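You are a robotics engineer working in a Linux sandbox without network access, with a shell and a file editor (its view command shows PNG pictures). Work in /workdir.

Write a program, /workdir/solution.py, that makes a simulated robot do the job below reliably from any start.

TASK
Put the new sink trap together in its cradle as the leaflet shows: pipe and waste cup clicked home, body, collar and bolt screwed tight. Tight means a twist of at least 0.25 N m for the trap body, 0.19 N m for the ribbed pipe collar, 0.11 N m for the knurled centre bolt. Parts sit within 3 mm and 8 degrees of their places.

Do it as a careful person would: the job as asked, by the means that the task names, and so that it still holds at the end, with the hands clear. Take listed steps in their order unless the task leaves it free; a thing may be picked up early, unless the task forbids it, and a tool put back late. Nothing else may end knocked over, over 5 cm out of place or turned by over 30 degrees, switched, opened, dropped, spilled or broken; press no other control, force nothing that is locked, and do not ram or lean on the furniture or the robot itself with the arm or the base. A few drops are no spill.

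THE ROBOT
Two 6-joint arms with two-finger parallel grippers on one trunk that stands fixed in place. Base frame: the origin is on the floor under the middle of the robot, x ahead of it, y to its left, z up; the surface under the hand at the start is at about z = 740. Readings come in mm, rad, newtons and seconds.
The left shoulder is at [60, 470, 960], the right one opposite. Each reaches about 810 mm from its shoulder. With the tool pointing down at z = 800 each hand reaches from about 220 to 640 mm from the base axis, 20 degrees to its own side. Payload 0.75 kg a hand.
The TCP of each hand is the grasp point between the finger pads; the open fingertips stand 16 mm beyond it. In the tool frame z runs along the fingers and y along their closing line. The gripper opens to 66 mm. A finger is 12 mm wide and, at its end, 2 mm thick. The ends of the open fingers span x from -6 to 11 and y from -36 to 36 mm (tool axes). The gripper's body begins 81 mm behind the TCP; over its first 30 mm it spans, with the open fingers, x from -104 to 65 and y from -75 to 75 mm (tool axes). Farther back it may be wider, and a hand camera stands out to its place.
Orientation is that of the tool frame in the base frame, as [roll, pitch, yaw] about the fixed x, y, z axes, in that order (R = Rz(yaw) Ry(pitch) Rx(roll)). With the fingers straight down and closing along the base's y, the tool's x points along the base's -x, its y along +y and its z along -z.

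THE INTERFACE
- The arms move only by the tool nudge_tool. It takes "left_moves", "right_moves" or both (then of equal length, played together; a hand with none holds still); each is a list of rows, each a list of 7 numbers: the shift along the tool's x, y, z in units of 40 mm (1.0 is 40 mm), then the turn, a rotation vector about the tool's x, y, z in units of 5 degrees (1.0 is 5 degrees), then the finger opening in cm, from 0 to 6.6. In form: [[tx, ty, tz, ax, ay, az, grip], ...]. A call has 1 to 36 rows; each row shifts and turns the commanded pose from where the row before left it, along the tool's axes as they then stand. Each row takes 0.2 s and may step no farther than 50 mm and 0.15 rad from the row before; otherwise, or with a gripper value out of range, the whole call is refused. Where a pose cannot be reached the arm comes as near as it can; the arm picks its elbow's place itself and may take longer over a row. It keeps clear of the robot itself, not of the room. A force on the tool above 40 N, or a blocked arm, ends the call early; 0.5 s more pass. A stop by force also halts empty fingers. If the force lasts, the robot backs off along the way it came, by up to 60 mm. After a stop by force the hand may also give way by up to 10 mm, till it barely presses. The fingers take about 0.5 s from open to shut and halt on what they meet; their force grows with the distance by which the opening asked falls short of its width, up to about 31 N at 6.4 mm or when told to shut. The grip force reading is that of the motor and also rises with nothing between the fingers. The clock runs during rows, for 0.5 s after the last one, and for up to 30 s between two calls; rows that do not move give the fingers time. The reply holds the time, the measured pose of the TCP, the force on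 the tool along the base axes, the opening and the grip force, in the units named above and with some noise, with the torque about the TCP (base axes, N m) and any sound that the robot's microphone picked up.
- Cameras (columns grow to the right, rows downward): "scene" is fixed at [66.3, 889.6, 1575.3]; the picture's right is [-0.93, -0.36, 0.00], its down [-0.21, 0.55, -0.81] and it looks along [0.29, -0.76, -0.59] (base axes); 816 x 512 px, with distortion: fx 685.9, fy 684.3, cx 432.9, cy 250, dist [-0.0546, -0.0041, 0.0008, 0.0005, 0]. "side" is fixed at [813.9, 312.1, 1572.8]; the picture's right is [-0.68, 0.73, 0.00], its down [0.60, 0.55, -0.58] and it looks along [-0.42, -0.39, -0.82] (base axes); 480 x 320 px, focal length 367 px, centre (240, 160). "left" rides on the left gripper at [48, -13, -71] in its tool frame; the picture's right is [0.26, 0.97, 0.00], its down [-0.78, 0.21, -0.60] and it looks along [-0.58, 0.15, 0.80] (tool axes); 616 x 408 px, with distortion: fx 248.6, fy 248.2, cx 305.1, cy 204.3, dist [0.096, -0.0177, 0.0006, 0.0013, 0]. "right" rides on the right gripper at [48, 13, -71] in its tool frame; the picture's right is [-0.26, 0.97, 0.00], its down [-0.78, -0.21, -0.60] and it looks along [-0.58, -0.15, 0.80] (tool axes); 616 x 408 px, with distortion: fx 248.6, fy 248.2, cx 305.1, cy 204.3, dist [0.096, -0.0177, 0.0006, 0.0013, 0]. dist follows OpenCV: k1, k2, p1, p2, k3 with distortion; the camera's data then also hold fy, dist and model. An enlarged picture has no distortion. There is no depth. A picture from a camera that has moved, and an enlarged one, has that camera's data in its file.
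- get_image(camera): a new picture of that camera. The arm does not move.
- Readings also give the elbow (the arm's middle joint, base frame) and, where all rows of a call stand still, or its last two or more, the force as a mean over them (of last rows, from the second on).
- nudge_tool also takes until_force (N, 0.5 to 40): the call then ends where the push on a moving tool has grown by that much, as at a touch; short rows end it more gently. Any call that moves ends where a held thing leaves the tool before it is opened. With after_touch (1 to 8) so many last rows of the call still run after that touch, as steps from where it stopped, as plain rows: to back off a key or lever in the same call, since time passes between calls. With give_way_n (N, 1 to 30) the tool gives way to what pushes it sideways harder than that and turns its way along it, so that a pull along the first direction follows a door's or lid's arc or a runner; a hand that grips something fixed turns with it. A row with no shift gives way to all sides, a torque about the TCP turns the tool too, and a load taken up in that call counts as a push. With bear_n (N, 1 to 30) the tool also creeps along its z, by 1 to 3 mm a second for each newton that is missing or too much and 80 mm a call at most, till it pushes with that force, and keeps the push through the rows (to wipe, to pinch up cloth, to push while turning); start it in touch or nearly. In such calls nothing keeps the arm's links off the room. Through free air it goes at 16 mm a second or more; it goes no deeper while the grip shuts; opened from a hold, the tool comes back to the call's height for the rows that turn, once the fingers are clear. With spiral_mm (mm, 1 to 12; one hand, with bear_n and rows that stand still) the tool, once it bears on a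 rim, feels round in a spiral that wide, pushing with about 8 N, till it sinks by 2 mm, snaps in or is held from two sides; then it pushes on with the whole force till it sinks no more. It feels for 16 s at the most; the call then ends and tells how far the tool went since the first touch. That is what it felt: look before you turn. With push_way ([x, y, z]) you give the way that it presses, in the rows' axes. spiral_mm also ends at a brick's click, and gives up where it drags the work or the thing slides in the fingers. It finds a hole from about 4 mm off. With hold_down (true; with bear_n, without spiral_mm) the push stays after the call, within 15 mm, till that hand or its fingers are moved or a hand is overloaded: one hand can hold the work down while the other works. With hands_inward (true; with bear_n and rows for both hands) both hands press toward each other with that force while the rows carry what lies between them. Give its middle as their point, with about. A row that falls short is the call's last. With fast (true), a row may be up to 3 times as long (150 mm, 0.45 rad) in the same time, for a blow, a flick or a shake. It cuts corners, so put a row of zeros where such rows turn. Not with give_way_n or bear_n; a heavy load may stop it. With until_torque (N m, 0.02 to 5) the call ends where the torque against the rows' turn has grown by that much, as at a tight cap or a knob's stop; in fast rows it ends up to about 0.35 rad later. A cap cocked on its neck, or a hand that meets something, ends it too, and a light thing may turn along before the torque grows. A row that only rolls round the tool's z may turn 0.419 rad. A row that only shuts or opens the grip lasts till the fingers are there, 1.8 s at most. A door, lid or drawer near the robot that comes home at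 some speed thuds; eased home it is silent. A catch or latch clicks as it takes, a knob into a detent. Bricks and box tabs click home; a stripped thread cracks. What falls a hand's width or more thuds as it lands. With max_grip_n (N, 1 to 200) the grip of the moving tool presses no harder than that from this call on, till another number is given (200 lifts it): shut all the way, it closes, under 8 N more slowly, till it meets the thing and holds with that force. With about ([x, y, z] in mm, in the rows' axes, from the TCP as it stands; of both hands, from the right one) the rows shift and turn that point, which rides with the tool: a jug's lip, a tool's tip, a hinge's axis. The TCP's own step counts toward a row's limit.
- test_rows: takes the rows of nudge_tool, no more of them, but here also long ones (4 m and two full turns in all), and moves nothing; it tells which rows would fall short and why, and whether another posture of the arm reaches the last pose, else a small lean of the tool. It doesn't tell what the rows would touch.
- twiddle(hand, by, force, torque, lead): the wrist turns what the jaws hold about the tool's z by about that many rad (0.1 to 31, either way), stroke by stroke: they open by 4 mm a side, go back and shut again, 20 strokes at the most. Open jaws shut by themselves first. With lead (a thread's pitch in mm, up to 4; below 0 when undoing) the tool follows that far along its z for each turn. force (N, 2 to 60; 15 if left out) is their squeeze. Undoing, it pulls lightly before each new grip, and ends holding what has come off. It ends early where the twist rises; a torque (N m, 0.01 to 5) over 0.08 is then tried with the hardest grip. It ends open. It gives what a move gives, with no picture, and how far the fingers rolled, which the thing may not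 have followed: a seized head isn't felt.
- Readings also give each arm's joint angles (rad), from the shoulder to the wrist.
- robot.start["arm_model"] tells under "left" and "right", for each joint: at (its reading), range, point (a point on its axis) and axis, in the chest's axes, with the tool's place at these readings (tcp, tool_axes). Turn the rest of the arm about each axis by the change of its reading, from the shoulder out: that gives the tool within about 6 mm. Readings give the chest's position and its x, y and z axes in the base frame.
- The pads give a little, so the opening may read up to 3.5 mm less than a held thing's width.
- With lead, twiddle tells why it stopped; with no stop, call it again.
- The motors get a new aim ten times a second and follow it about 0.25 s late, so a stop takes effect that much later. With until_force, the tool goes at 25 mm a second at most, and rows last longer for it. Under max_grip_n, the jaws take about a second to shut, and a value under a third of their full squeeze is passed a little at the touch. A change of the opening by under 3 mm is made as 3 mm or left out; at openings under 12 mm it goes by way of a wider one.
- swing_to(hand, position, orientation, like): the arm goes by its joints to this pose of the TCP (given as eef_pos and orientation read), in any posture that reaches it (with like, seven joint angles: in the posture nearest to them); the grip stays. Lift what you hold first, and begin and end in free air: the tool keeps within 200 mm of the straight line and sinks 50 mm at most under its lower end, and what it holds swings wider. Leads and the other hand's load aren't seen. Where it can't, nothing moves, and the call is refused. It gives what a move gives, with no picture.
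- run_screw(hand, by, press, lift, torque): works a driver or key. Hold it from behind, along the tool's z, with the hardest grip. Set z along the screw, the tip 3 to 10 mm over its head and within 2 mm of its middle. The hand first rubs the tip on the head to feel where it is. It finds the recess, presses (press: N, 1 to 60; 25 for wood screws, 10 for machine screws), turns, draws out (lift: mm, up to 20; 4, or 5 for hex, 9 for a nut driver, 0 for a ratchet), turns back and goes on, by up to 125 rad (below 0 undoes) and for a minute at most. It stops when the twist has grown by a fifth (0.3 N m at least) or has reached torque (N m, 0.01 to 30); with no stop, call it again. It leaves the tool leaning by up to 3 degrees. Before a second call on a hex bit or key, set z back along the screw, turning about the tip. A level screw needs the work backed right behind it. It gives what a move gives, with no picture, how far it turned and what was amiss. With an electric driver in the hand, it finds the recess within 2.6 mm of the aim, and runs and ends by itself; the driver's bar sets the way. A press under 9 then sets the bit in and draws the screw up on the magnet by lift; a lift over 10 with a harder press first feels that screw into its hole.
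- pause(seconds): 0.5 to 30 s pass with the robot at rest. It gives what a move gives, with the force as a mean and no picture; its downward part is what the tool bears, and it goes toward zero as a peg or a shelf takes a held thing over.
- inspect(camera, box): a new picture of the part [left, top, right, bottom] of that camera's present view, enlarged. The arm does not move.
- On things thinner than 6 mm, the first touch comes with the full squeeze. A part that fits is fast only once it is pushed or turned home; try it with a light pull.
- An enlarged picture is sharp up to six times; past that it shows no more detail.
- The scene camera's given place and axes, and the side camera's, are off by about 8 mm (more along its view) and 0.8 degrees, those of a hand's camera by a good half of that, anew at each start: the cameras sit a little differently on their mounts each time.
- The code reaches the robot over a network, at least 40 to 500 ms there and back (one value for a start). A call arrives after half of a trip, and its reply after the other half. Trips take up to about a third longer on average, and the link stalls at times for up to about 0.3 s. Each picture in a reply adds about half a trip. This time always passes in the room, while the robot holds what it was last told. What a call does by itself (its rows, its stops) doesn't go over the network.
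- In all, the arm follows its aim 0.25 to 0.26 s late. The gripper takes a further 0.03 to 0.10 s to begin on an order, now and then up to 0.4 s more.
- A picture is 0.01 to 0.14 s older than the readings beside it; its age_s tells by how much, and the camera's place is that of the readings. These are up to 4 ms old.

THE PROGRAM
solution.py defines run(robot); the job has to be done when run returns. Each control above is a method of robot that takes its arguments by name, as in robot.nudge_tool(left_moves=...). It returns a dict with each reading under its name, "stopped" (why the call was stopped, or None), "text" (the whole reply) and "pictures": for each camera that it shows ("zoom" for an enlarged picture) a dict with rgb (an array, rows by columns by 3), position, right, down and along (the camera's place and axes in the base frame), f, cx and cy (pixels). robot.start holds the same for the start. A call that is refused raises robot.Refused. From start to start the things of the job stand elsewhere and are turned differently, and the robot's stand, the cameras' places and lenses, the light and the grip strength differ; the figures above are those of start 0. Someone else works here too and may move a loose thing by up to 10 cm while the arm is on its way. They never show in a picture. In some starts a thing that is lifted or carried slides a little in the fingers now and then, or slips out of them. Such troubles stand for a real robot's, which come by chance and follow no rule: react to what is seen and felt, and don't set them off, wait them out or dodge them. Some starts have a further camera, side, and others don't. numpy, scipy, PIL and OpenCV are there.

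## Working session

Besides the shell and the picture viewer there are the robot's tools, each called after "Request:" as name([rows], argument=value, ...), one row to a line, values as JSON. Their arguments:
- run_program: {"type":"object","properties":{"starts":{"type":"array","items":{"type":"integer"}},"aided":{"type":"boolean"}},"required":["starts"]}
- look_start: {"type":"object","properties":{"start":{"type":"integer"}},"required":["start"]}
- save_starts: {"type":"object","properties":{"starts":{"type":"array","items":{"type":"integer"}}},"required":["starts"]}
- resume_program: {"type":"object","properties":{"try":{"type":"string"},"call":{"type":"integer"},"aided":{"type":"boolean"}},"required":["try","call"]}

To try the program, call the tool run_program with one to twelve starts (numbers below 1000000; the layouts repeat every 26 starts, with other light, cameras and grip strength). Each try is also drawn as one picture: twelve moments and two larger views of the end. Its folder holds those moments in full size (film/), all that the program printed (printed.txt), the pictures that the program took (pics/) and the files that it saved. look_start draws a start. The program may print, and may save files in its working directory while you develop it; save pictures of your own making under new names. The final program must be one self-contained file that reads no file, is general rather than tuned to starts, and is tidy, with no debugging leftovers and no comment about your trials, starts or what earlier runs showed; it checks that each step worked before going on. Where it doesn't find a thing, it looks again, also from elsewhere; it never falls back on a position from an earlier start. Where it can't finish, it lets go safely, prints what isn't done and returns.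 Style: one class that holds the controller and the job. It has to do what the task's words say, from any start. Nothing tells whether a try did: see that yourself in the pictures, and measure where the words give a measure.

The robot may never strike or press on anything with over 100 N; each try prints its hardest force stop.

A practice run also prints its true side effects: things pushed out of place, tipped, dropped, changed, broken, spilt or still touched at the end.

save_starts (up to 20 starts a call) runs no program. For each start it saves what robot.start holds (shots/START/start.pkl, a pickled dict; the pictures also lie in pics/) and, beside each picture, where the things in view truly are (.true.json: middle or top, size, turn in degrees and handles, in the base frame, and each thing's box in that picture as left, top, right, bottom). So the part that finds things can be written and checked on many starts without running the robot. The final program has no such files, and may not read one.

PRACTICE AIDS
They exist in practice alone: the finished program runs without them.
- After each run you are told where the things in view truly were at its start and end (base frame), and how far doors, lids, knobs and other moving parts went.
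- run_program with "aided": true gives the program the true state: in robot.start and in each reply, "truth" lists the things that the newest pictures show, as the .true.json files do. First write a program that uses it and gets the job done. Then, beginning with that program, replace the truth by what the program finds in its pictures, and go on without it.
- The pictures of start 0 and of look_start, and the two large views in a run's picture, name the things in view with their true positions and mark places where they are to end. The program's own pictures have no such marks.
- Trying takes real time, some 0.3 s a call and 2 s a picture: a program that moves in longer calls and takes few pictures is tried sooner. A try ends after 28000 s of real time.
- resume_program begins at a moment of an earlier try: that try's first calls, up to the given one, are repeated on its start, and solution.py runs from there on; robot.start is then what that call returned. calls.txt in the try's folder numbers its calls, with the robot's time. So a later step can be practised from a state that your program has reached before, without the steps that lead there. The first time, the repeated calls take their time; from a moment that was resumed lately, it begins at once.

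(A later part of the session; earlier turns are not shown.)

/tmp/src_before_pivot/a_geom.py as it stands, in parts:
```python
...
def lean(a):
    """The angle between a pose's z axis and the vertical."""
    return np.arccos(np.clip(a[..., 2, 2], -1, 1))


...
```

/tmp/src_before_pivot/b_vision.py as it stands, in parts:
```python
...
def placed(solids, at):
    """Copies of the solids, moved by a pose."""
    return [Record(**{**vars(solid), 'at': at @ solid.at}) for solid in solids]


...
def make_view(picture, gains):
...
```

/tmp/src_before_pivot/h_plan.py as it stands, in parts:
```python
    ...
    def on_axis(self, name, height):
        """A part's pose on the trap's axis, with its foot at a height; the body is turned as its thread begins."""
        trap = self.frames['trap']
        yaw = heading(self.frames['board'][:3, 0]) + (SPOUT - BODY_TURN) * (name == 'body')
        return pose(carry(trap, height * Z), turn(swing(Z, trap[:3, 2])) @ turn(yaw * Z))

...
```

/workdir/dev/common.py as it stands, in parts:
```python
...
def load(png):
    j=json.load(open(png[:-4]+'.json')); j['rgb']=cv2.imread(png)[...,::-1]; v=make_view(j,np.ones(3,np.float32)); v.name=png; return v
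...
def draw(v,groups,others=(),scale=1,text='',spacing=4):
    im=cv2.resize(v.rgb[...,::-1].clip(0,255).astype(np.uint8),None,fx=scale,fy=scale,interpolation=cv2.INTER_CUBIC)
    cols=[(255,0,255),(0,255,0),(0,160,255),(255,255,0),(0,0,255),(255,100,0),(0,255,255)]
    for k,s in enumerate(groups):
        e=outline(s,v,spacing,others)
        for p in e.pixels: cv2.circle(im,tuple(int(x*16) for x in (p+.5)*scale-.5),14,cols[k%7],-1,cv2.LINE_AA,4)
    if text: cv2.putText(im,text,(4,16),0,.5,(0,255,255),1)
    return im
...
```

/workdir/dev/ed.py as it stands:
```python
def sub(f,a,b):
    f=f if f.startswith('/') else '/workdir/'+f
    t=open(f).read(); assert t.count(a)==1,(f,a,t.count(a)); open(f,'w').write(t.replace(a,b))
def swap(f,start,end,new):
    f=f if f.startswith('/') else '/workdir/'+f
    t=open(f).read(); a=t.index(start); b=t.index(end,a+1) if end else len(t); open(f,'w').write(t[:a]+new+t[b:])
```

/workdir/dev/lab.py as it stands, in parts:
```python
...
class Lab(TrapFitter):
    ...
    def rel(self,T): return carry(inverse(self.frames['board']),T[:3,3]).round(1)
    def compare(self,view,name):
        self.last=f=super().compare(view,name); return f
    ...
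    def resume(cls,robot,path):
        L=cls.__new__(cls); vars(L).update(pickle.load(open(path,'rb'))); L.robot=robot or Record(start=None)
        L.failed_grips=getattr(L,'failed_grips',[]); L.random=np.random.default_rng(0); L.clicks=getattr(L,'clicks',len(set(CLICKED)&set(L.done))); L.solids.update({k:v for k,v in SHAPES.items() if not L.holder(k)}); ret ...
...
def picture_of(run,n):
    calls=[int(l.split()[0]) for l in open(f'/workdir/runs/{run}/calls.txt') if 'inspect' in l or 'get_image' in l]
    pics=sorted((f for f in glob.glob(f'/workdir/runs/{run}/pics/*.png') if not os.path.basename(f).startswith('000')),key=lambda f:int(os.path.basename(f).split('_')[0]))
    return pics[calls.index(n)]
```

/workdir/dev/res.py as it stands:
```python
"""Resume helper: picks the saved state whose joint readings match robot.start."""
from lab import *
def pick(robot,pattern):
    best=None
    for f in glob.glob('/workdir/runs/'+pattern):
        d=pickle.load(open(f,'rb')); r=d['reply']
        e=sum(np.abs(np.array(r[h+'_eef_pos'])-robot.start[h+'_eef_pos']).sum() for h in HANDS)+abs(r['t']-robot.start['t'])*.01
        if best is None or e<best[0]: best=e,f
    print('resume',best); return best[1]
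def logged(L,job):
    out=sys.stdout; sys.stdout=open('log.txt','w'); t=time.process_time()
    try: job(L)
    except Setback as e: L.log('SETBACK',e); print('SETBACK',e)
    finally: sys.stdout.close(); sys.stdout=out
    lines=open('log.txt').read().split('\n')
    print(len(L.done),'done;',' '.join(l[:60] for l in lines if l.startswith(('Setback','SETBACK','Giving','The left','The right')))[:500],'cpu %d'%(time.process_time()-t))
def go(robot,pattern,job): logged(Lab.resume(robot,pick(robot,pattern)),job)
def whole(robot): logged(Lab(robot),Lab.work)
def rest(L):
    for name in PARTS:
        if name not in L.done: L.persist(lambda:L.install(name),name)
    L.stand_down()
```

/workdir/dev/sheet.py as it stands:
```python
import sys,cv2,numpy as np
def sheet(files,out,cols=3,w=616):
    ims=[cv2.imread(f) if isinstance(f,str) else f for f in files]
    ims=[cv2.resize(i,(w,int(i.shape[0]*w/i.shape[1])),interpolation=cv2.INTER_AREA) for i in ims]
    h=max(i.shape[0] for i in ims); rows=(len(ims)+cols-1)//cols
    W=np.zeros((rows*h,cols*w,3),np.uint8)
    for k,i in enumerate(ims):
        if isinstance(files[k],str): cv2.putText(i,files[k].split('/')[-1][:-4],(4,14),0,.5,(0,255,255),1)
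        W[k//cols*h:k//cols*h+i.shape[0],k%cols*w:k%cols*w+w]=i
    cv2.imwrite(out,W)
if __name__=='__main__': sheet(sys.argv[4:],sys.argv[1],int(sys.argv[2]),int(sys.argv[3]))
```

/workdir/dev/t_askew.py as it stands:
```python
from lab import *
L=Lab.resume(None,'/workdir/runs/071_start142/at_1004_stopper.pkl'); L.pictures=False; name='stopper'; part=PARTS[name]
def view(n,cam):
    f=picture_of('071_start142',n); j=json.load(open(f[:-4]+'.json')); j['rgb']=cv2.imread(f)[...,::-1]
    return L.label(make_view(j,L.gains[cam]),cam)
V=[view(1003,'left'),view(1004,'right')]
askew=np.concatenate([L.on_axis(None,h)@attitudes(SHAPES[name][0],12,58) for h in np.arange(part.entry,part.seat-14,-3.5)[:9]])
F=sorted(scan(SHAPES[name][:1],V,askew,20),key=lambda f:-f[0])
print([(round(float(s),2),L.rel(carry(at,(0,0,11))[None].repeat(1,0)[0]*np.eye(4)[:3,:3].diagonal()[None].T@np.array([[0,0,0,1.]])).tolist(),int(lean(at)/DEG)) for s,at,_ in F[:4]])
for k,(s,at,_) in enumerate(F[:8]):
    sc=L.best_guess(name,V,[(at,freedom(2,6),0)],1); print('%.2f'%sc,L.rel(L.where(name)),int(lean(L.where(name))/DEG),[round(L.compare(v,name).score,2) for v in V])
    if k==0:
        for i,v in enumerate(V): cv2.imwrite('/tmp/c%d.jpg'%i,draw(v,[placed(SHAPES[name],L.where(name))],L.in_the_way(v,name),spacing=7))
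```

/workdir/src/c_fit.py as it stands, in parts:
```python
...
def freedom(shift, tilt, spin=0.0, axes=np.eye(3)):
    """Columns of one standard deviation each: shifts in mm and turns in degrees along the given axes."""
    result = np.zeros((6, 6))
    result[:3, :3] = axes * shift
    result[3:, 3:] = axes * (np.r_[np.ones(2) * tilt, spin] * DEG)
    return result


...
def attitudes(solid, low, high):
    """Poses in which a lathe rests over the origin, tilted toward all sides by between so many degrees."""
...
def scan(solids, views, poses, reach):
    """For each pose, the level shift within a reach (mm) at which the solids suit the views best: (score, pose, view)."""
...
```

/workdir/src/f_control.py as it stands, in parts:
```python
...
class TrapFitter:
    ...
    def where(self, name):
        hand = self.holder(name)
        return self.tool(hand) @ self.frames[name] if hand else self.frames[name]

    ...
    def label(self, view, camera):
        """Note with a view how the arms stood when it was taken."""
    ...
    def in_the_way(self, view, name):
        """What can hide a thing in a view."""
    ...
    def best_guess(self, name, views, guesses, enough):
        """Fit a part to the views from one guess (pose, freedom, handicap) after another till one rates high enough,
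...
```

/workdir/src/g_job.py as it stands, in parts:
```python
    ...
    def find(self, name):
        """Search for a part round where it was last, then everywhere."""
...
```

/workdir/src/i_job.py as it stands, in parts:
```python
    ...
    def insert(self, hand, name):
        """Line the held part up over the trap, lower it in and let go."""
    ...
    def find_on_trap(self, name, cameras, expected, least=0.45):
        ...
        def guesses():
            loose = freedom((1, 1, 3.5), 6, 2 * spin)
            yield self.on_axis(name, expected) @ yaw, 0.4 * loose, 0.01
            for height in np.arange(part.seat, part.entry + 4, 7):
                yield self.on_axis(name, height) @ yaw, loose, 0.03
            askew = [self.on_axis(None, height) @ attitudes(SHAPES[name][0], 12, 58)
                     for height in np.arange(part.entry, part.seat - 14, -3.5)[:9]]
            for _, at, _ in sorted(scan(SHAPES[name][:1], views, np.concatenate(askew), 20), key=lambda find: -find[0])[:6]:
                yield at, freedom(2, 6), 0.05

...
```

```bash
cd /workdir && cat src/c_fit.py; tail -40 runs/072_start142/log.txt
```

```text
# ---------------------------------------------------------------- fitting solids to pictures

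def edge_maps(view, step):
    """The picture at a coarser step, and its edge strength across each of eight directions."""
    key = ('maps', step)
    if key not in view.cache:
        size = np.maximum(view.size // step, 4).astype(int)
        image = smoothed(view, max(0.5, 0.5 * step))
        rgb = cv2.warpAffine(image, np.array([[1 / step, 0, 0], [0, 1 / step, 0]]), tuple(size))
        tone = np.sqrt(rgb + 8)
        dx, dy = (cv2.Sobel(tone, cv2.CV_32F, *order) / 4 for order in ((1, 0), (0, 1)))
        slopes = np.array([norm(dx * np.cos(a) + dy * np.sin(a)) for a in np.arange(8) * np.pi / 8], np.float32)
        maps = np.maximum(slopes - 0.8 * np.roll(slopes, 4, 0), 0) ** 2
        maps = 0.6 * maps / (maps + 0.6 ** 2) + 0.4 * maps / (maps + 3.0 ** 2)
        maps[:, [0, -1]] = maps[:, :, [0, -1]] = 0.15
        view.cache[key] = rgb, maps
    return view.cache[key]


def match(view, edges, pixels, step):
    """The mean edge strength for each of many placings (first axis) of the edge points."""
    rgb, maps = edge_maps(view, step)
    height, width = maps.shape[1:]

    def index(at):
        at = np.rint(at / step).astype(np.int32)
        return np.clip(at[..., 1], 0, height - 1) * width + np.clip(at[..., 0], 0, width - 1)

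    direction = np.rint(np.arctan2(edges.across[:, 1], edges.across[:, 0]) / (np.pi / 8)).astype(int) % 8
    strength = maps.ravel()[direction * height * width + index(pixels)]
    for colour in set(edges.colours):
        key = ('like', step, colour)
        if key not in view.cache:
            view.cache[key] = (0.15 + 0.85 * likeness(rgb, colour)).ravel()
        chosen = edges.colours == colour
        inside = pixels[:, chosen] - 1.3 * step * edges.across[chosen] * edges.contour[chosen, None]
        strength[:, chosen] *= view.cache[key][index(inside)]
    return strength.mean(1)


def moved(at, change, about):
    return shifted(turned(at, change[3:], about), change[:3])


def freedom(shift, tilt, spin=0.0, axes=np.eye(3)):
    """Columns of one standard deviation each: shifts in mm and turns in degrees along the given axes."""
    result = np.zeros((6, 6))
    result[:3, :3] = axes * shift
    result[3:, 3:] = axes * (np.r_[np.ones(2) * tilt, spin] * DEG)
    return result


def search(solids, at, view, loose, about, others, count=3):
    """The few most promising changes of pose within the freedom, by random trials that close in on the best."""
    size = pixel_size(view, about)
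    edges = outline(placed(solids, at), view, 4, others)
    if len(edges.points) < 12:
        return []
    flow = motion(view, edges, about) @ loose
    spread, mix = np.linalg.svd((flow * edges.across[..., None]).sum(1) / np.sqrt(len(flow)), full_matrices=False)[1:]
    if spread[0] < max(0.7, 0.25 / size):
        return []
    loose, flow = loose @ mix.T, (flow @ mix.T).reshape(-1, 6).astype(np.float32)
    random = np.random.default_rng(0)
    fine = 2 ** max(0, round(np.log2(0.6 / size)))
    coarse = int(np.clip(2 ** round(np.log2(max(spread[0] / 5, 1))), fine, max(fine, 2 ** int(np.log2(2.6 / size + 1)))))

    def rate(trials, step):
        pixels = edges.pixels.astype(np.float32) + (trials.astype(np.float32) @ flow.T).reshape(len(trials), -1, 2)
        return match(view, edges, pixels, step) - 0.004 * (trials ** 2).sum(1)

    number = int(np.clip(np.prod(np.maximum(3 * spread / coarse, 1)), 200, 5000))
    trials = random.normal(size=(number, 6)) * np.where(spread > 0.4 * spread[0], 1.3, 0.9)
    trials[0] = 0
    for step, keep in ((coarse, 30), (coarse, 16), (max(fine, coarse // 2), 8), (fine, 6)):
        trials, best = trials[np.argsort(-rate(trials, step))], []
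        while len(trials) and len(best) < min(keep, number // 40):
            best.append(trials[0])
            trials = trials[norm((trials - trials[0]) * spread) > step]
        jitter = random.normal(size=(len(best), 40, 6)) * np.minimum(0.7 * step / np.maximum(spread, 1e-6), 0.6)
        jitter[:, 0] = 0
        tried = np.array(best)[:, None] + jitter
        scores = rate(tried.reshape(-1, 6), step).reshape(len(best), -1)
        trials = np.take_along_axis(tried, np.argsort(-scores, 1)[:, :3, None], 1).reshape(-1, 6)
    return [loose @ trial for trial in best[:count]]


def refine(solids, at, views, loose, about, others, start, widths):
    """Least squares on the nearest edges, within narrowing widths (mm)."""
    state = np.linalg.lstsq(loose, start, rcond=1e-6)[0]
    result = Record(pose=at, change=np.zeros(6), score=0.0, count=0, seen=0.0, spread=loose @ loose.T, strain=0.0)
    for width in widths:
        now = moved(at, loose @ state, about)
        pivot = about + (loose @ state)[:3]
        batches, whole = [], 0
        for view in views:
            size = pixel_size(view, pivot)
            edges = outline(placed(solids, now), view, 2.5, others)
            whole += edges.whole
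            if len(edges.points):
                step = max(0.8, 0.55 * width / size)
                strength, slope = edge_strength(view, edges, step, 6)
                left, middle, right = slope[:, :-2], slope[:, 1:-1], slope[:, 2:]
                peak = (middle >= left) & (middle > right)
                where = np.arange(-5, 6) + np.where(peak, (left - right) / np.minimum(2 * (left - 2 * middle + right), -1e-6), 0)
                weight = peak * strength[:, 1:-1]
                batches.append(((motion(view, edges, pivot) * edges.across[..., None]).sum(1) @ loose / step,
                                where, weight, weight * np.sqrt(middle / (slope.max(1, keepdims=True) + 1e-6))))
        if sum(len(batch[0]) for batch in batches) < 12:
            return result
        slopes, where, strength, weight = (np.concatenate(column) for column in zip(*batches))
        rows, change = np.arange(len(where)), np.zeros(6)
        for sigma in (2.2, 1.6, 1.2, 0.9, 0.9):
            miss = where - (slopes @ change)[:, None]
            votes = weight * np.exp(-0.5 * (miss / sigma) ** 2)
            pick = votes.argmax(1)
            trust = np.maximum(votes[rows, pick] - 0.08, 0) * 0.27
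            normal = slopes.T @ (slopes * trust[:, None]) + np.eye(6)
            change = np.linalg.solve(normal, slopes.T @ (trust * where[rows, pick]) - state)
        state = state + change
        support = (strength * np.exp(-0.5 * (miss / 1.0) ** 2)).max(1)
        result = Record(pose=moved(at, loose @ state, about), change=loose @ state, score=float(support.mean()),
                        count=len(rows), seen=len(rows) / max(whole, 1), strain=float(state @ state),
                        spread=loose @ np.linalg.solve(normal, loose.T))
    return result


def fit(solids, at, views, loose, centre=(0, 0, 0), others=()):
    """The pose near a guess at which the solids' outline best suits the views."""
    about = carry(at, centre)
    starts = [np.zeros(6)] + search(solids, at, views[0], loose, about, others)
    rough = [refine(solids, at, views, loose, about, others, start, (0.9, 0.5)) for start in starts]
    best = max(rough, key=lambda r: r.score - 0.004 * r.strain)
    return refine(solids, at, views, loose, about, others, best.change, (0.5, 0.3, 0.2))


def attitudes(solid, low, high):
    """Poses in which a lathe rests over the origin, tilted toward all sides by between so many degrees."""
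    apart = 8 / max(solid.middle[2], 30)
    axes = np.concatenate([spun(Z, np.arange(count) * 2 * np.pi / count) @ spun(Y, tilt)
                           for tilt in np.arange(low * DEG, high * DEG + 1e-6, apart)
                           for count in [1 + int(2 * np.pi * np.sin(tilt) / apart)]])
    points = outer_points([solid]) - solid.middle
    return pose(-(axes[:, 2, :3] @ points.T).min(1)[:, None] * Z, axes[:, :3, :3]) @ pose(-solid.middle)


def scan(solids, views, poses, reach):
    """For each pose, the level shift within a reach (mm) at which the solids suit the views best: (score, pose, view)."""
    found, steps = [], np.arange(-reach, reach + 1, 2.5)
    grid = np.stack(np.meshgrid(steps, steps, 0), -1).reshape(-1, 3).astype(np.float32)
    for at in poses:
        middle, scores = carry(at, solids[0].middle), 0
        shifts = grid[in_picture(views[0], middle + grid, 10 / pixel_size(views[0], middle))]
        if len(shifts):
            for view in views:
                size = pixel_size(view, middle)
                edges = outline(placed(solids, at), view, solids[0].radius / 6 / max(size, 0.6), border=-np.inf)
                flow = motion(view, edges, middle)[..., :3].reshape(-1, 3).astype(np.float32)
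                pixels = edges.pixels.astype(np.float32) + (shifts @ flow.T).reshape(len(shifts), -1, 2)
                scores += match(view, edges, pixels, int(np.clip(round(2.2 / size), 1, 8)))
            found.append((scores.max(), shifted(at, shifts[scores.argmax()]), views[0]))
    return found


def teal_board(views):
    """The pose at which the board covers the most teal in the views."""
    cell, corner = 5.0, np.array([-100, -900])
    xs, ys = np.meshgrid(np.arange(240), np.arange(360))
    places = np.stack([corner[0] + cell * xs, corner[1] + cell * ys, BOARD_Z + 0 * xs], -1)
    votes = np.zeros(xs.shape, np.float32)
    for view in views:
        rgb = sample(view.rgb, project(view, places))
        votes += in_picture(view, places) * (2 * likeness(rgb, TEAL) - likeness(rgb, WHITE) - 0.1)
    best = []
    reach = np.stack([*np.meshgrid(*[np.arange(-90, 91) * cell] * 2), np.zeros((181, 181))], -1)
    for angle in np.arange(-30, 31, 2) * DEG:
        local = carry(spun(Z, -angle), reach)
        covered = ((local >= BOARD_LOW) & (local <= BOARD_HIGH)).all(-1).astype(np.float32)
        sums = cv2.filter2D(votes, -1, covered, borderType=cv2.BORDER_CONSTANT)
        best.append((sums.max(), angle, sums.argmax()))
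    _, angle, index = max(best)
    return pose(places.reshape(-1, 3)[index], turn(angle * Z))
1099  1993   see board left 0.93 n168 st0.5 at [524.7 100.9 750. ] tilt [0. 0.] yaw 0.4 #351
1101  1997   see board left 0.95 n242 st0.0 at [524.7 100.9 750. ] tilt [0. 0.] yaw 0.4 #352
1103  2001   see board left 0.89 n173 st0.1 at [524.7 100.9 750. ] tilt [0. 0.] yaw 0.4 #353
1106  2004   see board left 0.92 n105 st0.1 at [524.7 100.9 750. ] tilt [0. 0.] yaw 0.4 #354
1108  2008   see board left 0.90 n161 st0.2 at [524.7 100.9 750. ] tilt [0. 0.] yaw 0.4 #355
1110  2012   see board right 0.97 n128 st0.1 at [524.7 100.9 750. ] tilt [0. 0.] yaw 0.4 #356
1113  2015   see board right 0.88 n211 st0.1 at [524.7 100.9 750. ] tilt [0. 0.] yaw 0.4 #357
1115  2019   see board right 0.87 n264 st0.2 at [524.7 100.8 750. ] tilt [0. 0.] yaw 0.4 #358
1117  2023   see board right 0.90 n188 st0.8 at [524.7 100.8 750. ] tilt [0. 0.] yaw 0.4 #359
1120  2026   see board right 0.94 n84 st0.1 at [524.7 100.8 750. ] tilt [0. 0.] yaw 0.4 #360
1122  2030   see board right 0.93 n223 st0.2 at [524.7 100.9 750. ] tilt [0. 0.] yaw 0.4 #361
1122  2030 recognise stopper False 0.28@(-188,-342)T0 0.01@(-208,92)T0 0.09@(38,67)T0 0.27@(-188,-342)T0 0.01@(-207,86)T0 0.02@(32,76)T0 24
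1124  2046   see board left 0.98 n229 st1.2 at [524.8 100.8 750. ] tilt [0. 0.] yaw 0.4 #362
1127  2049   see board left 0.95 n170 st0.1 at [524.8 100.8 750. ] tilt [0. 0.] yaw 0.4 #363
1129  2053   see board left 0.97 n215 st0.1 at [524.8 100.8 750. ] tilt [0. 0.] yaw 0.4 #364
1131  2057   see board left 0.89 n186 st0.1 at [524.8 100.8 750. ] tilt [0. 0.] yaw 0.4 #365
1134  2060   see board left 0.93 n128 st1.3 at [524.8 100.8 750. ] tilt [0. 0.] yaw 0.4 #366
1136  2064   see board left 0.91 n172 st4.9 at [524.9 100.8 750. ] tilt [0. 0.] yaw 0.4 #367
1138  2068   see board right 0.97 n156 st0.0 at [524.8 100.8 750. ] tilt [0. 0.] yaw 0.4 #368
1141  2071   see board right 0.89 n220 st0.3 at [524.8 100.8 750. ] tilt [0. 0.] yaw 0.4 #369
1143  2076   see board right 0.94 n236 st0.1 at [524.8 100.8 750. ] tilt [0. 0.] yaw 0.4 #370
1145  2079   see board right 0.94 n197 st2.4 at [524.9 100.9 750. ] tilt [0. 0.] yaw 0.4 #371
1148  2083   see board right 0.95 n103 st1.2 at [524.9 100.8 750. ] tilt [0. 0.] yaw 0.4 #372
1150  2087   see board right 0.93 n245 st0.2 at [524.9 100.9 750. ] tilt [0. 0.] yaw 0.4 #373
1150  2087 recognise stopper False 0.02@(60,19)T0 0.05@(115,202)T0 0.27@(-197,-347)T11 0.18@(58,20)T22 0.08@(121,200)T0 0.21@(-194,-348)T0 24
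1152  2102   see board left 0.97 n174 st0.8 at [524.9 100.9 750. ] tilt [0. 0.] yaw 0.4 #374
1155  2105   see board left 0.94 n163 st0.4 at [524.8 100.9 750. ] tilt [0. 0.] yaw 0.4 #375
1157  2109   see board left 0.82 n236 st1.5 at [524.9 100.9 750. ] tilt [0. 0.] yaw 0.4 #376
1159  2113   see board left 0.80 n170 st0.3 at [524.8 100.9 750. ] tilt [0. 0.] yaw 0.4 #377
1162  2117   see board left 0.90 n92 st0.7 at [524.9 100.9 750. ] tilt [0. 0.] yaw 0.4 #378
1164  2120   see board left 0.89 n167 st0.5 at [524.9 100.8 750. ] tilt [0. 0.] yaw 0.4 #379
1166  2125   see board right 0.97 n130 st0.2 at [524.9 100.9 750. ] tilt [0. 0.] yaw 0.4 #380
1169  2129   see board right 0.88 n218 st0.9 at [524.9 100.9 750. ] tilt [0. 0.] yaw 0.4 #381
1171  2133   see board right 0.88 n264 st0.1 at [524.9 100.8 750. ] tilt [0. 0.] yaw 0.4 #382
1173  2137   see board right 0.73 n186 st3.8 at [524.8 100.8 750. ] tilt [0. 0.] yaw 0.4 #383
1176  2140   see board right 0.93 n91 st0.2 at [524.8 100.8 750. ] tilt [0. 0.] yaw 0.4 #384
1178  2144   see board right 0.91 n205 st0.0 at [524.8 100.8 750. ] tilt [0. 0.] yaw 0.4 #385
1178  2144 recognise stopper False 0.01@(-205,84)T0 0.07@(38,69)T0 0.29@(-185,-340)T0 0.01@(-202,85)T0 0.02@(32,79)T0 0.29@(-185,-340)T0 24
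1178  2144 SETBACK the stopper could not be dealt with
SETBACK the stopper could not be dealt with
```

```bash
cd /workdir && sed -i '9d' dev/t_askew.py && cd dev && time python t_askew.py; cd ..; python dev/sheet.py /tmp/s.jpg 2 800 /tmp/c0.jpg /tmp/c1.jpg; sed -n 1,200p src/g_job.py | head -0; grep -n "def best_guess" -A32 src/f_control.py; grep -n "def learn" -B32 -A25 src/f_control.py
```

```text
0.23 [  9.5  11.2 203. ] 38 [0.28, 0.24]
0.27 [  0.5   7.1 204.8] 44 [0.32, 0.26]
0.23 [  3.8  -2.2 202. ] 44 [0.33, 0.2]
0.25 [  5.1   8.3 208.7] 58 [0.29, 0.26]
0.25 [  2.4   0.1 203.6] 46 [0.33, 0.17]
0.31 [ -0.7   7.4 208. ] 41 [0.32, 0.29]
0.29 [  3.8  10.1 206.9] 39 [0.37, 0.29]
0.49 [ -0.9  -1.1 211.1] 44 [0.49, 0.55]
249:    def best_guess(self, name, views, guesses, enough):
250-        """Fit a part to the views from one guess (pose, freedom, handicap) after another till one rates high enough,
251-        and take it to be where the best of them puts it."""
252-        own, best = np.zeros((len(self.doubt), 1)), Record(score=-np.inf)
253-        own[self.slots[name]] = 1
254-        for at, loose, handicap in guesses:
255-            self.assume(name, at, loose)
256-            scores = []
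257-            for view in views:
258-                found = self.compare(view, name)
259-                if found.count >= 25:
260-                    scores.append(found.score - 0.002 * found.strain)
261-                    if found.score > 0.25:
262-                        self.learn(found, found.gain * own)
263-            trial = Record(score=np.mean(scores or [0]) - handicap, pose=self.frames[name])
264-            best = max(best, trial, key=lambda trial: trial.score)
265-            if best.score > enough:
266-                break
267-        self.assume(name, best.pose, freedom(0.7, 1.5, 3 * (name == 'body')))
268-        return best.score
269-
270-    # -------- moving
271-
272-    def play(self, hand, aims, **options):
273-        """Send the motors through these aims. True if nothing stopped them."""
274-        arm = self.arms[hand]
275-        stations = [links(arm.aim)[6]]
276-        for goal in links(aims)[6]:
277-            change = difference(stations[-1], goal)
278-            count = int(max(norm(change[:3]) / 45, norm(change[3:]) / 0.14)) + 1
279-            stations += [moved(stations[-1], change * k / count, stations[-1][:3, 3]) for k in range(1, count + 1)]
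280-        steps = inverse(np.array(stations[:-1])) @ np.array(stations[1:])
281-        rows = [[*(step[:3, 3] / 40), *(turn_vector(step) / (5 * DEG)), arm.opening / 10] for step in steps]
212-        found.prior, found.gain = prior, self.doubt @ slopes.T @ np.linalg.inv(prior)
213-        return found
214-
215-    def spout_turn(self, at, views):
216-        """The turn of the body about its axis at which the views show its spout best, and how much better than now."""
217-        spins = spun(Z, np.arange(0, 360, 5) * DEG)
218-        evidence = np.zeros(len(spins))
219-        for view in views:
220-            size, others = pixel_size(view, at[:3, 3]), self.in_the_way(view, 'body')
221-            step = int(np.clip(round(0.9 / size), 1, 8))
222-            nudges = np.stack(np.meshgrid(*[np.arange(-2, 3) * 0.7 / size] * 2), -1).reshape(-1, 1, 2)
223-            for k, spin in enumerate(spins):
224-                barrel, spout = placed(SHAPES['body'], at @ spin)
225-                edges = outline([spout], view, 2, [barrel] + others)
226-                if len(edges.points):
227-                    evidence[k] += len(edges.points) * max(match(view, edges, edges.pixels + nudges, step).max() - 0.27, 0)
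228-        return spins[evidence.argmax()], evidence.max() - evidence[[-1, 0, 1]].max()
229-
230-    def see(self, view, name, least=0.45):
231-        """Whether a view shows a thing about where it is believed to be; if so, the filter learns from that."""
232-        found = self.compare(view, name)
233-        if name == 'body' and found.score > 0.3:
234-            spin, gain = self.spout_turn(found.pose, [view])
235-            if gain > 15:
236-                self.frames[name] = self.frames[name] @ spin
237-                self.loosen(name, 0, 0, 4)
238-                found = self.compare(view, name)
239-        if found.score < least - FAINT.get(name, 0) or found.count < 25 or found.strain > 40:
240-            return False
241-        self.learn(found, found.gain)
242-        return True
243-
244:    def learn(self, found, gain):
245-        self.amend(gain @ found.change)
246-        self.doubt -= gain @ (found.prior - found.spread) @ gain.T
247-        self.doubt = (self.doubt + self.doubt.T) / 2
248-
249-    def best_guess(self, name, views, guesses, enough):
250-        """Fit a part to the views from one guess (pose, freedom, handicap) after another till one rates high enough,
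251-        and take it to be where the best of them puts it."""
252-        own, best = np.zeros((len(self.doubt), 1)), Record(score=-np.inf)
253-        own[self.slots[name]] = 1
254-        for at, loose, handicap in guesses:
255-            self.assume(name, at, loose)
256-            scores = []
257-            for view in views:
258-                found = self.compare(view, name)
259-                if found.count >= 25:
260-                    scores.append(found.score - 0.002 * found.strain)
261-                    if found.score > 0.25:
262-                        self.learn(found, found.gain * own)
263-            trial = Record(score=np.mean(scores or [0]) - handicap, pose=self.frames[name])
264-            best = max(best, trial, key=lambda trial: trial.score)
265-            if best.score > enough:
266-                break
267-        self.assume(name, best.pose, freedom(0.7, 1.5, 3 * (name == 'body')))
268-        return best.score
269-
real	0m6.249s
user	0m6.682s
sys	0m0.234s
```

```bash
cd /workdir/dev && cat > t_askew.py <<'E'
from lab import *
L=Lab.resume(None,'/workdir/runs/071_start142/at_1004_stopper.pkl'); L.pictures=False; name='stopper'; part=PARTS[name]
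def view(n,cam):
    f=picture_of('071_start142',n); j=json.load(open(f[:-4]+'.json')); j['rgb']=cv2.imread(f)[...,::-1]
    return L.label(make_view(j,L.gains[cam]),cam)
V=[view(1003,'left'),view(1004,'right')]
askew=np.concatenate([L.on_axis(None,h)@attitudes(SHAPES[name][0],12,58) for h in np.arange(part.entry,part.seat-14,-3.5)[:9]])
print(len(askew))
t=time.time()
F=sorted(scan(SHAPES[name][:1],V,askew,20),key=lambda f:-f[0]); print(time.time()-t)
best=0
for k,(s,at,_) in enumerate(F[:30]):
    sc=L.best_guess(name,V,[(at,freedom(3,8),0)],1); print(k,'%.3f %.2f'%(s,sc),L.rel(at),int(lean(at)/DEG),L.rel(L.where(name)),int(lean(L.where(name))/DEG),[round(L.compare(v,name).score,2) for v in V])
    if sc>best:
        best=sc
        for i,v in enumerate(V): cv2.imwrite('/tmp/c%d.jpg'%i,draw(v,[placed(SHAPES[name],L.where(name))],L.in_the_way(v,name),spacing=7))
print(time.time()-t)
E
python t_askew.py; cd ..; python dev/sheet.py /tmp/s.jpg 2 800 /tmp/c0.jpg /tmp/c1.jpg
```

```text
416
2.0453169345855713
0 1.093 0.24 [  7.7   9.6 201.9] 42 [  9.4  11.3 203. ] 38 [0.28, 0.24]
1 1.063 0.28 [  2.1  10.  205.4] 42 [  0.3   7.3 204.4] 44 [0.33, 0.28]
2 1.060 0.30 [  2.8  -2.6 201.9] 42 [  3.6  -1.5 204.6] 44 [0.37, 0.18]
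3 1.055 0.24 [  4.1   7.5 208.7] 57 [  3.4   7.8 208. ] 61 [0.27, 0.2]
4 1.053 0.24 [ -2.1  -0.9 201.9] 42 [ -0.2  -0.3 201.7] 46 [0.29, 0.18]
5 1.042 0.29 [ -0.4   7.5 208.9] 42 [  1.2   4.8 207.2] 41 [0.32, 0.32]
6 1.037 0.24 [  4.6  12.5 201.9] 42 [ -0.2   8.6 206.1] 47 [0.26, 0.22]
7 1.026 0.50 [  0.1   2.2 208.9] 42 [ -0.8  -1.4 211.1] 44 [0.49, 0.55]
8 1.013 0.32 [  4.5  -3.2 201.9] 42 [  4.4  -0.8 202.7] 43 [0.1, 0.46]
9 1.011 0.31 [ -2.   12.5 208.9] 42 [ -1.9  11.5 208.2] 42 [0.34, 0.28]
10 1.010 0.26 [  3.    9.9 205.4] 42 [  1.5   6.  207.3] 39 [0.31, 0.24]
11 1.007 0.27 [  1.5   5.1 212.2] 57 [  2.9   9.2 209.3] 55 [0.27, 0.29]
12 1.007 0.26 [  2.7   7.6 208.7] 57 [  1.2  10.9 210.7] 56 [0.26, 0.25]
13 1.003 0.25 [  5.1   4.6 205.4] 42 [  2.5   1.9 200.1] 42 [0.34, 0.19]
14 1.003 0.34 [  1.4  -8.2 212.2] 57 [  0.9  -5.7 210.5] 43 [0.5, 0.29]
15 0.997 0.50 [ -2.4  -2.8 212.4] 42 [ -0.9  -1.6 211.1] 44 [0.5, 0.54]
16 0.995 0.22 [  7.7  15.7 198.8] 27 [  7.4  14.5 203.9] 37 [0.27, 0.23]
17 0.992 0.26 [ -0.    1.1 198.8] 27 [  2.    2.1 199.4] 42 [0.34, 0.19]
18 0.992 0.29 [ -4.4  11.1 208.7] 57 [  0.4  11.6 208.3] 68 [0.32, 0.26]
19 0.987 0.25 [  0.2  10.2 212.2] 57 [ -1.6  11.9 209.6] 52 [0.28, 0.23]
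20 0.983 0.48 [  1.9  -7.8 212.2] 57 [ -0.2  -2.  211.2] 44 [0.49, 0.54]
21 0.981 0.27 [ -4.5   9.1 208.9] 42 [ -2.    9.  207.6] 47 [0.27, 0.26]
22 0.980 0.45 [ -1.1  -8.2 215.7] 57 [ -0.8  -3.1 211.9] 45 [0.49, 0.49]
23 0.978 0.28 [ -1.9  11.5 205.4] 42 [ -1.    5.8 207.2] 45 [0.31, 0.24]
24 0.977 0.30 [ -1.5   8.5 198.8] 27 [  0.   12.2 197. ] 32 [0.35, 0.34]
25 0.976 0.28 [  0.6   9.7 208.7] 57 [  0.    5.1 207.2] 45 [0.35, 0.26]
26 0.969 0.41 [  6.5  -0.7 208.7] 57 [  1.9   2.5 207.7] 44 [0.27, 0.64]
27 0.963 0.26 [ -1.7  -6.5 202.3] 27 [ -5.5 -11.  198.7] 12 [0.16, 0.32]
28 0.960 0.33 [ -2.1  -8.1 201.9] 42 [  1.9  -3.5 204.1] 41 [0.23, 0.44]
29 0.957 0.39 [  2.   -5.7 205.4] 42 [  0.8  -5.3 210. ] 44 [0.51, 0.4]
14.233171939849854
```

View /tmp/s.jpg

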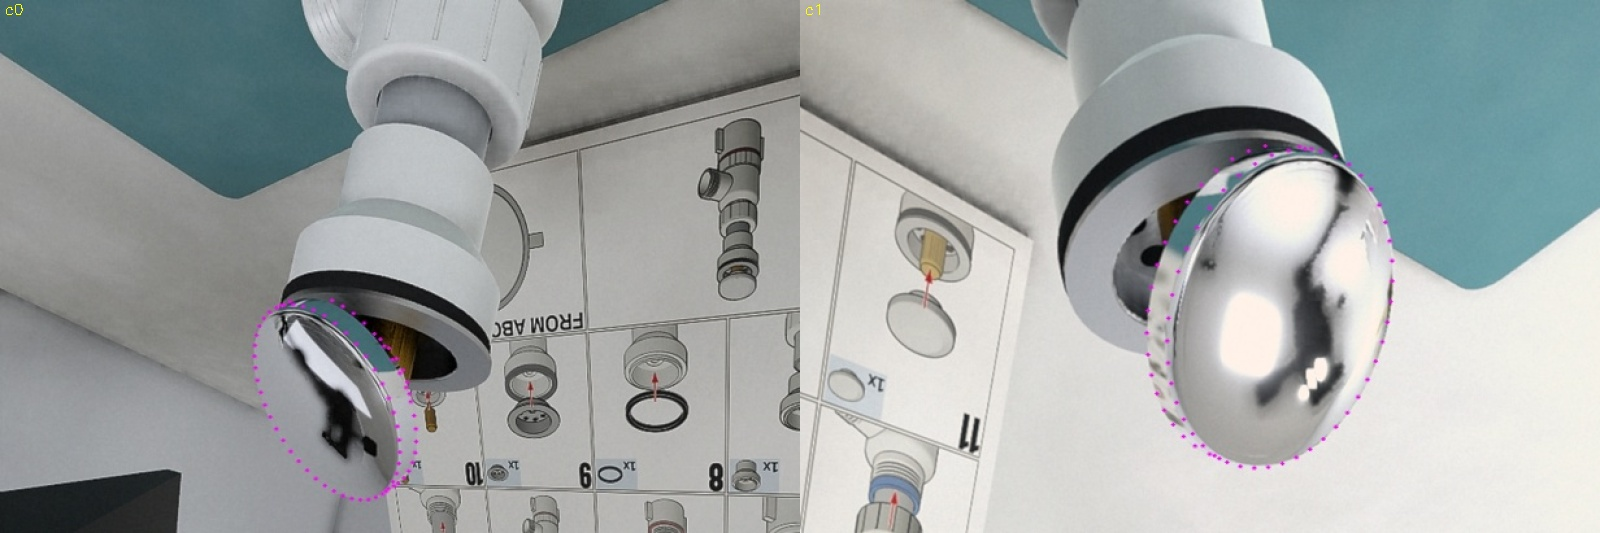

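```bash
cd /workdir && python - <<'E'
import sys; sys.path.insert(0,'dev')
from ed import *
sub('src/i_job.py',"""            for _, at, _ in sorted(scan(SHAPES[name][:1], views, np.concatenate(askew), 20), key=lambda find: -find[0])[:6]:
                yield at, freedom(2, 6), 0.05""","""            finds = scan(SHAPES[name][:1], views, np.concatenate(askew), 20)
            for _, at, _ in sorted(finds, key=lambda find: -find[0])[:24]:
                yield at, freedom(3, 8), 0.05""")
E
cat solution.py
```

```text
import sys; sys.path.insert(0,'/workdir/dev')
from res import *
def job(L):
    L.locate('stopper'); rest(L)
def run(robot): go(robot,'071_start142/at_*_stopper_recover.pkl',job)
```

Request:
resume_program(try="071_start142", call=1000)

```text
start 142: the program ran to its end; ended at 1884 s after 45 calls; force stops 0; side effects: none; picture: runs/073_start142/film.png
truly, at the start (base frame, mm): red bowl seal middle [400.0, 235.0, 761.0], turned -90.0 degrees; blue pipe washer middle [535.0, 255.0, 762.0], turned -90.0 degrees; black waste gasket middle [395.0, -80.0, 761.0], turned -90.0 degrees; waste flange middle [448.0, -241.0, 757.0], turned 159.0 degrees; domed stopper middle [536.0, -105.0, 761.0], turned 113.0 degrees; trap body middle [377.0, 125.0, 790.0], turned 24.0 degrees; tail pipe middle [626.0, 109.0, 797.0], turned -86.0 degrees; ribbed pipe collar middle [308.0, 327.0, 760.0], turned -10.0 degrees; waste cup middle [316.0, -53.0, 773.0], turned -70.0 degrees; knurled centre bolt middle [623.0, 208.0, 770.0], turned -83.0 degrees; teal trap board middle [480.0, 95.0, 755.0], turned -90.0 degrees; trap bowl middle [525.0, 95.0, 778.0], turned -90.0 degrees
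truly, at the end (base frame, mm): red bowl seal middle [525.0, 95.0, 792.0], turned -47.0 degrees; black waste gasket middle [525.0, 95.0, 948.0], turned -63.0 degrees; waste flange middle [525.0, 96.0, 945.0], turned 88.0 degrees; domed stopper middle [525.0, 96.0, 966.0], turned 130.0 degrees; trap body middle [525.0, 81.0, 834.0], turned -92.0 degrees; tail pipe middle [525.0, 96.0, 872.0], turned -89.0 degrees; ribbed pipe collar middle [525.0, 96.0, 874.0], turned -134.0 degrees; waste cup middle [525.0, 96.0, 925.0], turned -61.0 degrees; knurled centre bolt middle [525.0, 96.0, 947.0], turned -137.0 degrees
resume (np.float64(0.4140000000000492), '/workdir/runs/071_start142/at_1000_stopper_recover.pkl')
10 done;  cpu 23
```

```bash
cd /workdir && grep -n '.\{121,\}' src/*.py | awk '{print length($0) ": " $0}' | cut -c1-200; head -20 src/a_geom.py; cat src/*.py > /tmp/all.py; python - <<'E'
import ast,re,collections
s=open('/tmp/all.py').read(); t=ast.parse(s)
names=collections.Counter(re.findall(r'[A-Za-z_][A-Za-z_0-9]*',s))
for n in ast.walk(t):
    if isinstance(n,(ast.FunctionDef,ast.ClassDef)) and names[n.name]<2: print('unused def',n.name)
for n in t.body:
    if isinstance(n,ast.Assign):
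        for x in ast.walk(n.targets[0]):
            if isinstance(x,ast.Name) and names[x.id]<2: print('unused const',x.id)
    if isinstance(n,(ast.Import,ast.ImportFrom)):
        for a in n.names:
            if names[(a.asname or a.name)]<2: print('unused import',a.name)
for f in ast.walk(t):
    if isinstance(f,ast.FunctionDef):
        st={x.id for x in ast.walk(f) if isinstance(x,ast.Name) and isinstance(x.ctx,ast.Store)}|{a.arg for a in f.args.args}
        ld={x.id for x in ast.walk(f) if isinstance(x,ast.Name) and isinstance(x.ctx,ast.Load)}
        if st-ld-{'_','self'}: print(f.name,st-ld-{'_','self'})
E
```

```text
143: src/b_vision.py:118:    """The edge points, so many pixels or mm apart, that the view should show of the solids, with the others in the way."""
137: src/c_fit.py:68:    coarse = int(np.clip(2 ** round(np.log2(max(spread[0] / 5, 1))), fine, max(fine, 2 ** int(np.log2(2.6 / size + 1)))))
146: src/c_fit.py:107:                where = np.arange(-5, 6) + np.where(peak, (left - right) / np.minimum(2 * (left - 2 * middle + right), -1e-6), 0)
139: src/c_fit.py:150:    """For each pose, the level shift within a reach (mm) at which the solids suit the views best: (score, pose, view)."""
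139: src/d_parts.py:41:    'flange': [lathe([(3.9, 0), (19.6, 0), (21.2, 2, 'c'), (21.2, 12), (30, 12, 'c'), (30, 13.6, 'c'), (20.9, 14.4, 'c'),
145: src/d_parts.py:51:PARTS = {name: Record(**dict(zip('height width depth entry drop rest seat pitch twist clear'.split(), row))) for name, row in {
140: src/d_parts.py:64:# White parts fade before a pale table, and chrome where it mirrors what lies behind it, so they may rate this much lower.
139: src/e_arm.py:85:    solids = [prism(section(side, -75, -34, 32, 6, 38), section(side, 16.5, -2.4, 8.6, 0, 2.4), BLACK) for side in (1, -1)]
143: src/e_arm.py:90:UPPER_ARM_SOLID, FOREARM_SOLID = [block((-35, -35, -30), (70, 35, 340), BLACK)], [block((-35, -35, -30), (35, 35, 320), BLACK)]
144: src/f_control.py:17:        self.first_views = {name: make_view(picture, self.gains[name]) for name, picture in robot.start['pictures'].items()}
143: src/f_control.py:21:        names = [(hand, piece) for hand in HANDS for piece in ('base', 'joints', 'tip')] + self.cameras + list(self.solids)
141: src/f_control.py:85:        return self.frames[hand, 'base'] @ links((arm.q if q is None else q) + arm.offsets)[6] @ self.frames[hand, 'tip']
144: src/f_control.py:167:        view.pose = self.tool(camera, view.q[camera]) @ self.arms[camera].mount if camera in HANDS else self.frames[camera]
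144: src/f_control.py:227:                    evidence[k] += len(edges.points) * max(match(view, edges, edges.pixels + nudges, step).max() - 0.27, 0)
145: src/f_control.py:407:            costs[within] = np.where(gaps.min(1) > 0, 0, np.inf) + 0.05 * (np.exp(-gaps / 4) * (4 + balls[..., 3])).sum(1) \
144: src/f_control.py:441:        for corners in sorted(routes, key=lambda corners: norm(np.diff(self.tool(hand, corners)[:, :3, 3], axis=0)).sum()):
145: src/f_control.py:451:            corners[k] = np.clip(corners[k] + self.random.normal(size=6) * self.random.uniform(0.02, 0.15), LOWEST, HIGHEST)
139: src/g_job.py:108:            """The likeliest places for the part in some attitudes, then the likeliest other attitudes at these places."""
147: src/g_job.py:116:        upright, lying = (attitudes(solid, 0, 0), [(10, 40), (65, 105), (150, 180)]), (attitudes(solid, 90, 90)[::2], [(65, 105)])
139: src/h_plan.py:14:            kinds = [(pose(part.height * Z) @ tool_axes(0, tilt) @ pose(offset), cost + 0.5 * tilt ** 2) for tilt in TILTS
150: src/h_plan.py:59:        return 1.5 * self.handling_costs(hand, name, self.on_axis(name, part.drop + 1.5), grips, solids, part.entry - part.drop + 20)
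146: src/h_plan.py:97:        fitting = np.array([self.fitting_costs(hand, name, grips, self.trap_before(name) if aside else later) for hand in HANDS])
139: src/h_plan.py:101:            there = [np.array([self.handling_costs(hand, name, stop, grips, later) for hand in HANDS]) for stop in stops]
150: src/h_plan.py:112:        holds = (spun(Z, AZIMUTHS[::2]) @ tool_axes(0, np.array([70, 82, 94])[:, None] * DEG)).reshape(-1, 4, 4) @ pose((-3, 0, -8))
143: src/h_plan.py:126:            worst = np.max([np.roll(costs, -k, 1) for k in range(count)], 0) - 3 * np.log(count) + (hold.cost if hold else 0)
138: src/i_job.py:26:        """Grip a part, gently at first if the other hand holds the work, and make sure that it is between the fingers."""
138: src/i_job.py:64:            if not np.isfinite(self.handling_costs(hand, name, self.frames[name], grip[None], self.obstacles([name]))[0]):
139: src/i_job.py:85:        costs = self.handling_costs(hand, name, at, spins @ inverse(self.frames[name]), self.obstacles(), rise, leniency=3)
140: src/i_job.py:142:                    self.plan(name, ignored=[other]).cost < cost - 2 * DETOUR and self.plan(other, aside=True).cost < cost:
139: src/i_job.py:227:                if self.check_beside(hand, name) and self.offset(name)[0] < part.entry - 1.5 and self.offset(name)[1] < 3:
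146: src/i_job.py:271:            return self.on_axis(None, self.offset(name)[0] + top + 15), self.on_axis(None, part.seat + (0 if pinch else top + 1))
145: src/i_job.py:350:        plans = [self.sweep(hand, name, hold) for hand in HANDS for hold in (self.cup_holds(OTHER[hand]) if steady else [None])]
143: src/i_job.py:417:        """Place a part anew that may have slid or pivoted in the fingers. If that isn't plain to see, lay it on the board."""
139: src/i_job.py:427:            if self.reach(hand, shifted(stop, 15 * Z) @ self.placing(hand, name, stop).spin @ inverse(self.frames[name])):
import itertools
from types import SimpleNamespace as Record

import cv2
import numpy as np
from scipy.spatial.transform import Rotation

DEG = np.pi / 180
X, Y, Z = np.eye(3)
SQUARE = np.array([(1, 1, 0), (-1, 1, 0), (-1, -1, 0), (1, -1, 0)])


# ---------------------------------------------------------------- poses (4 x 4 matrices, or arrays of them)

def turn(vector):
    """Rotation matrix of a rotation vector."""
    vector = np.asarray(vector, float)
    return Rotation.from_rotvec(vector.reshape(-1, 3)).as_matrix().reshape(vector.shape + (3,))


unused def run
unused def __init__
hand_solids {'hand'}
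```

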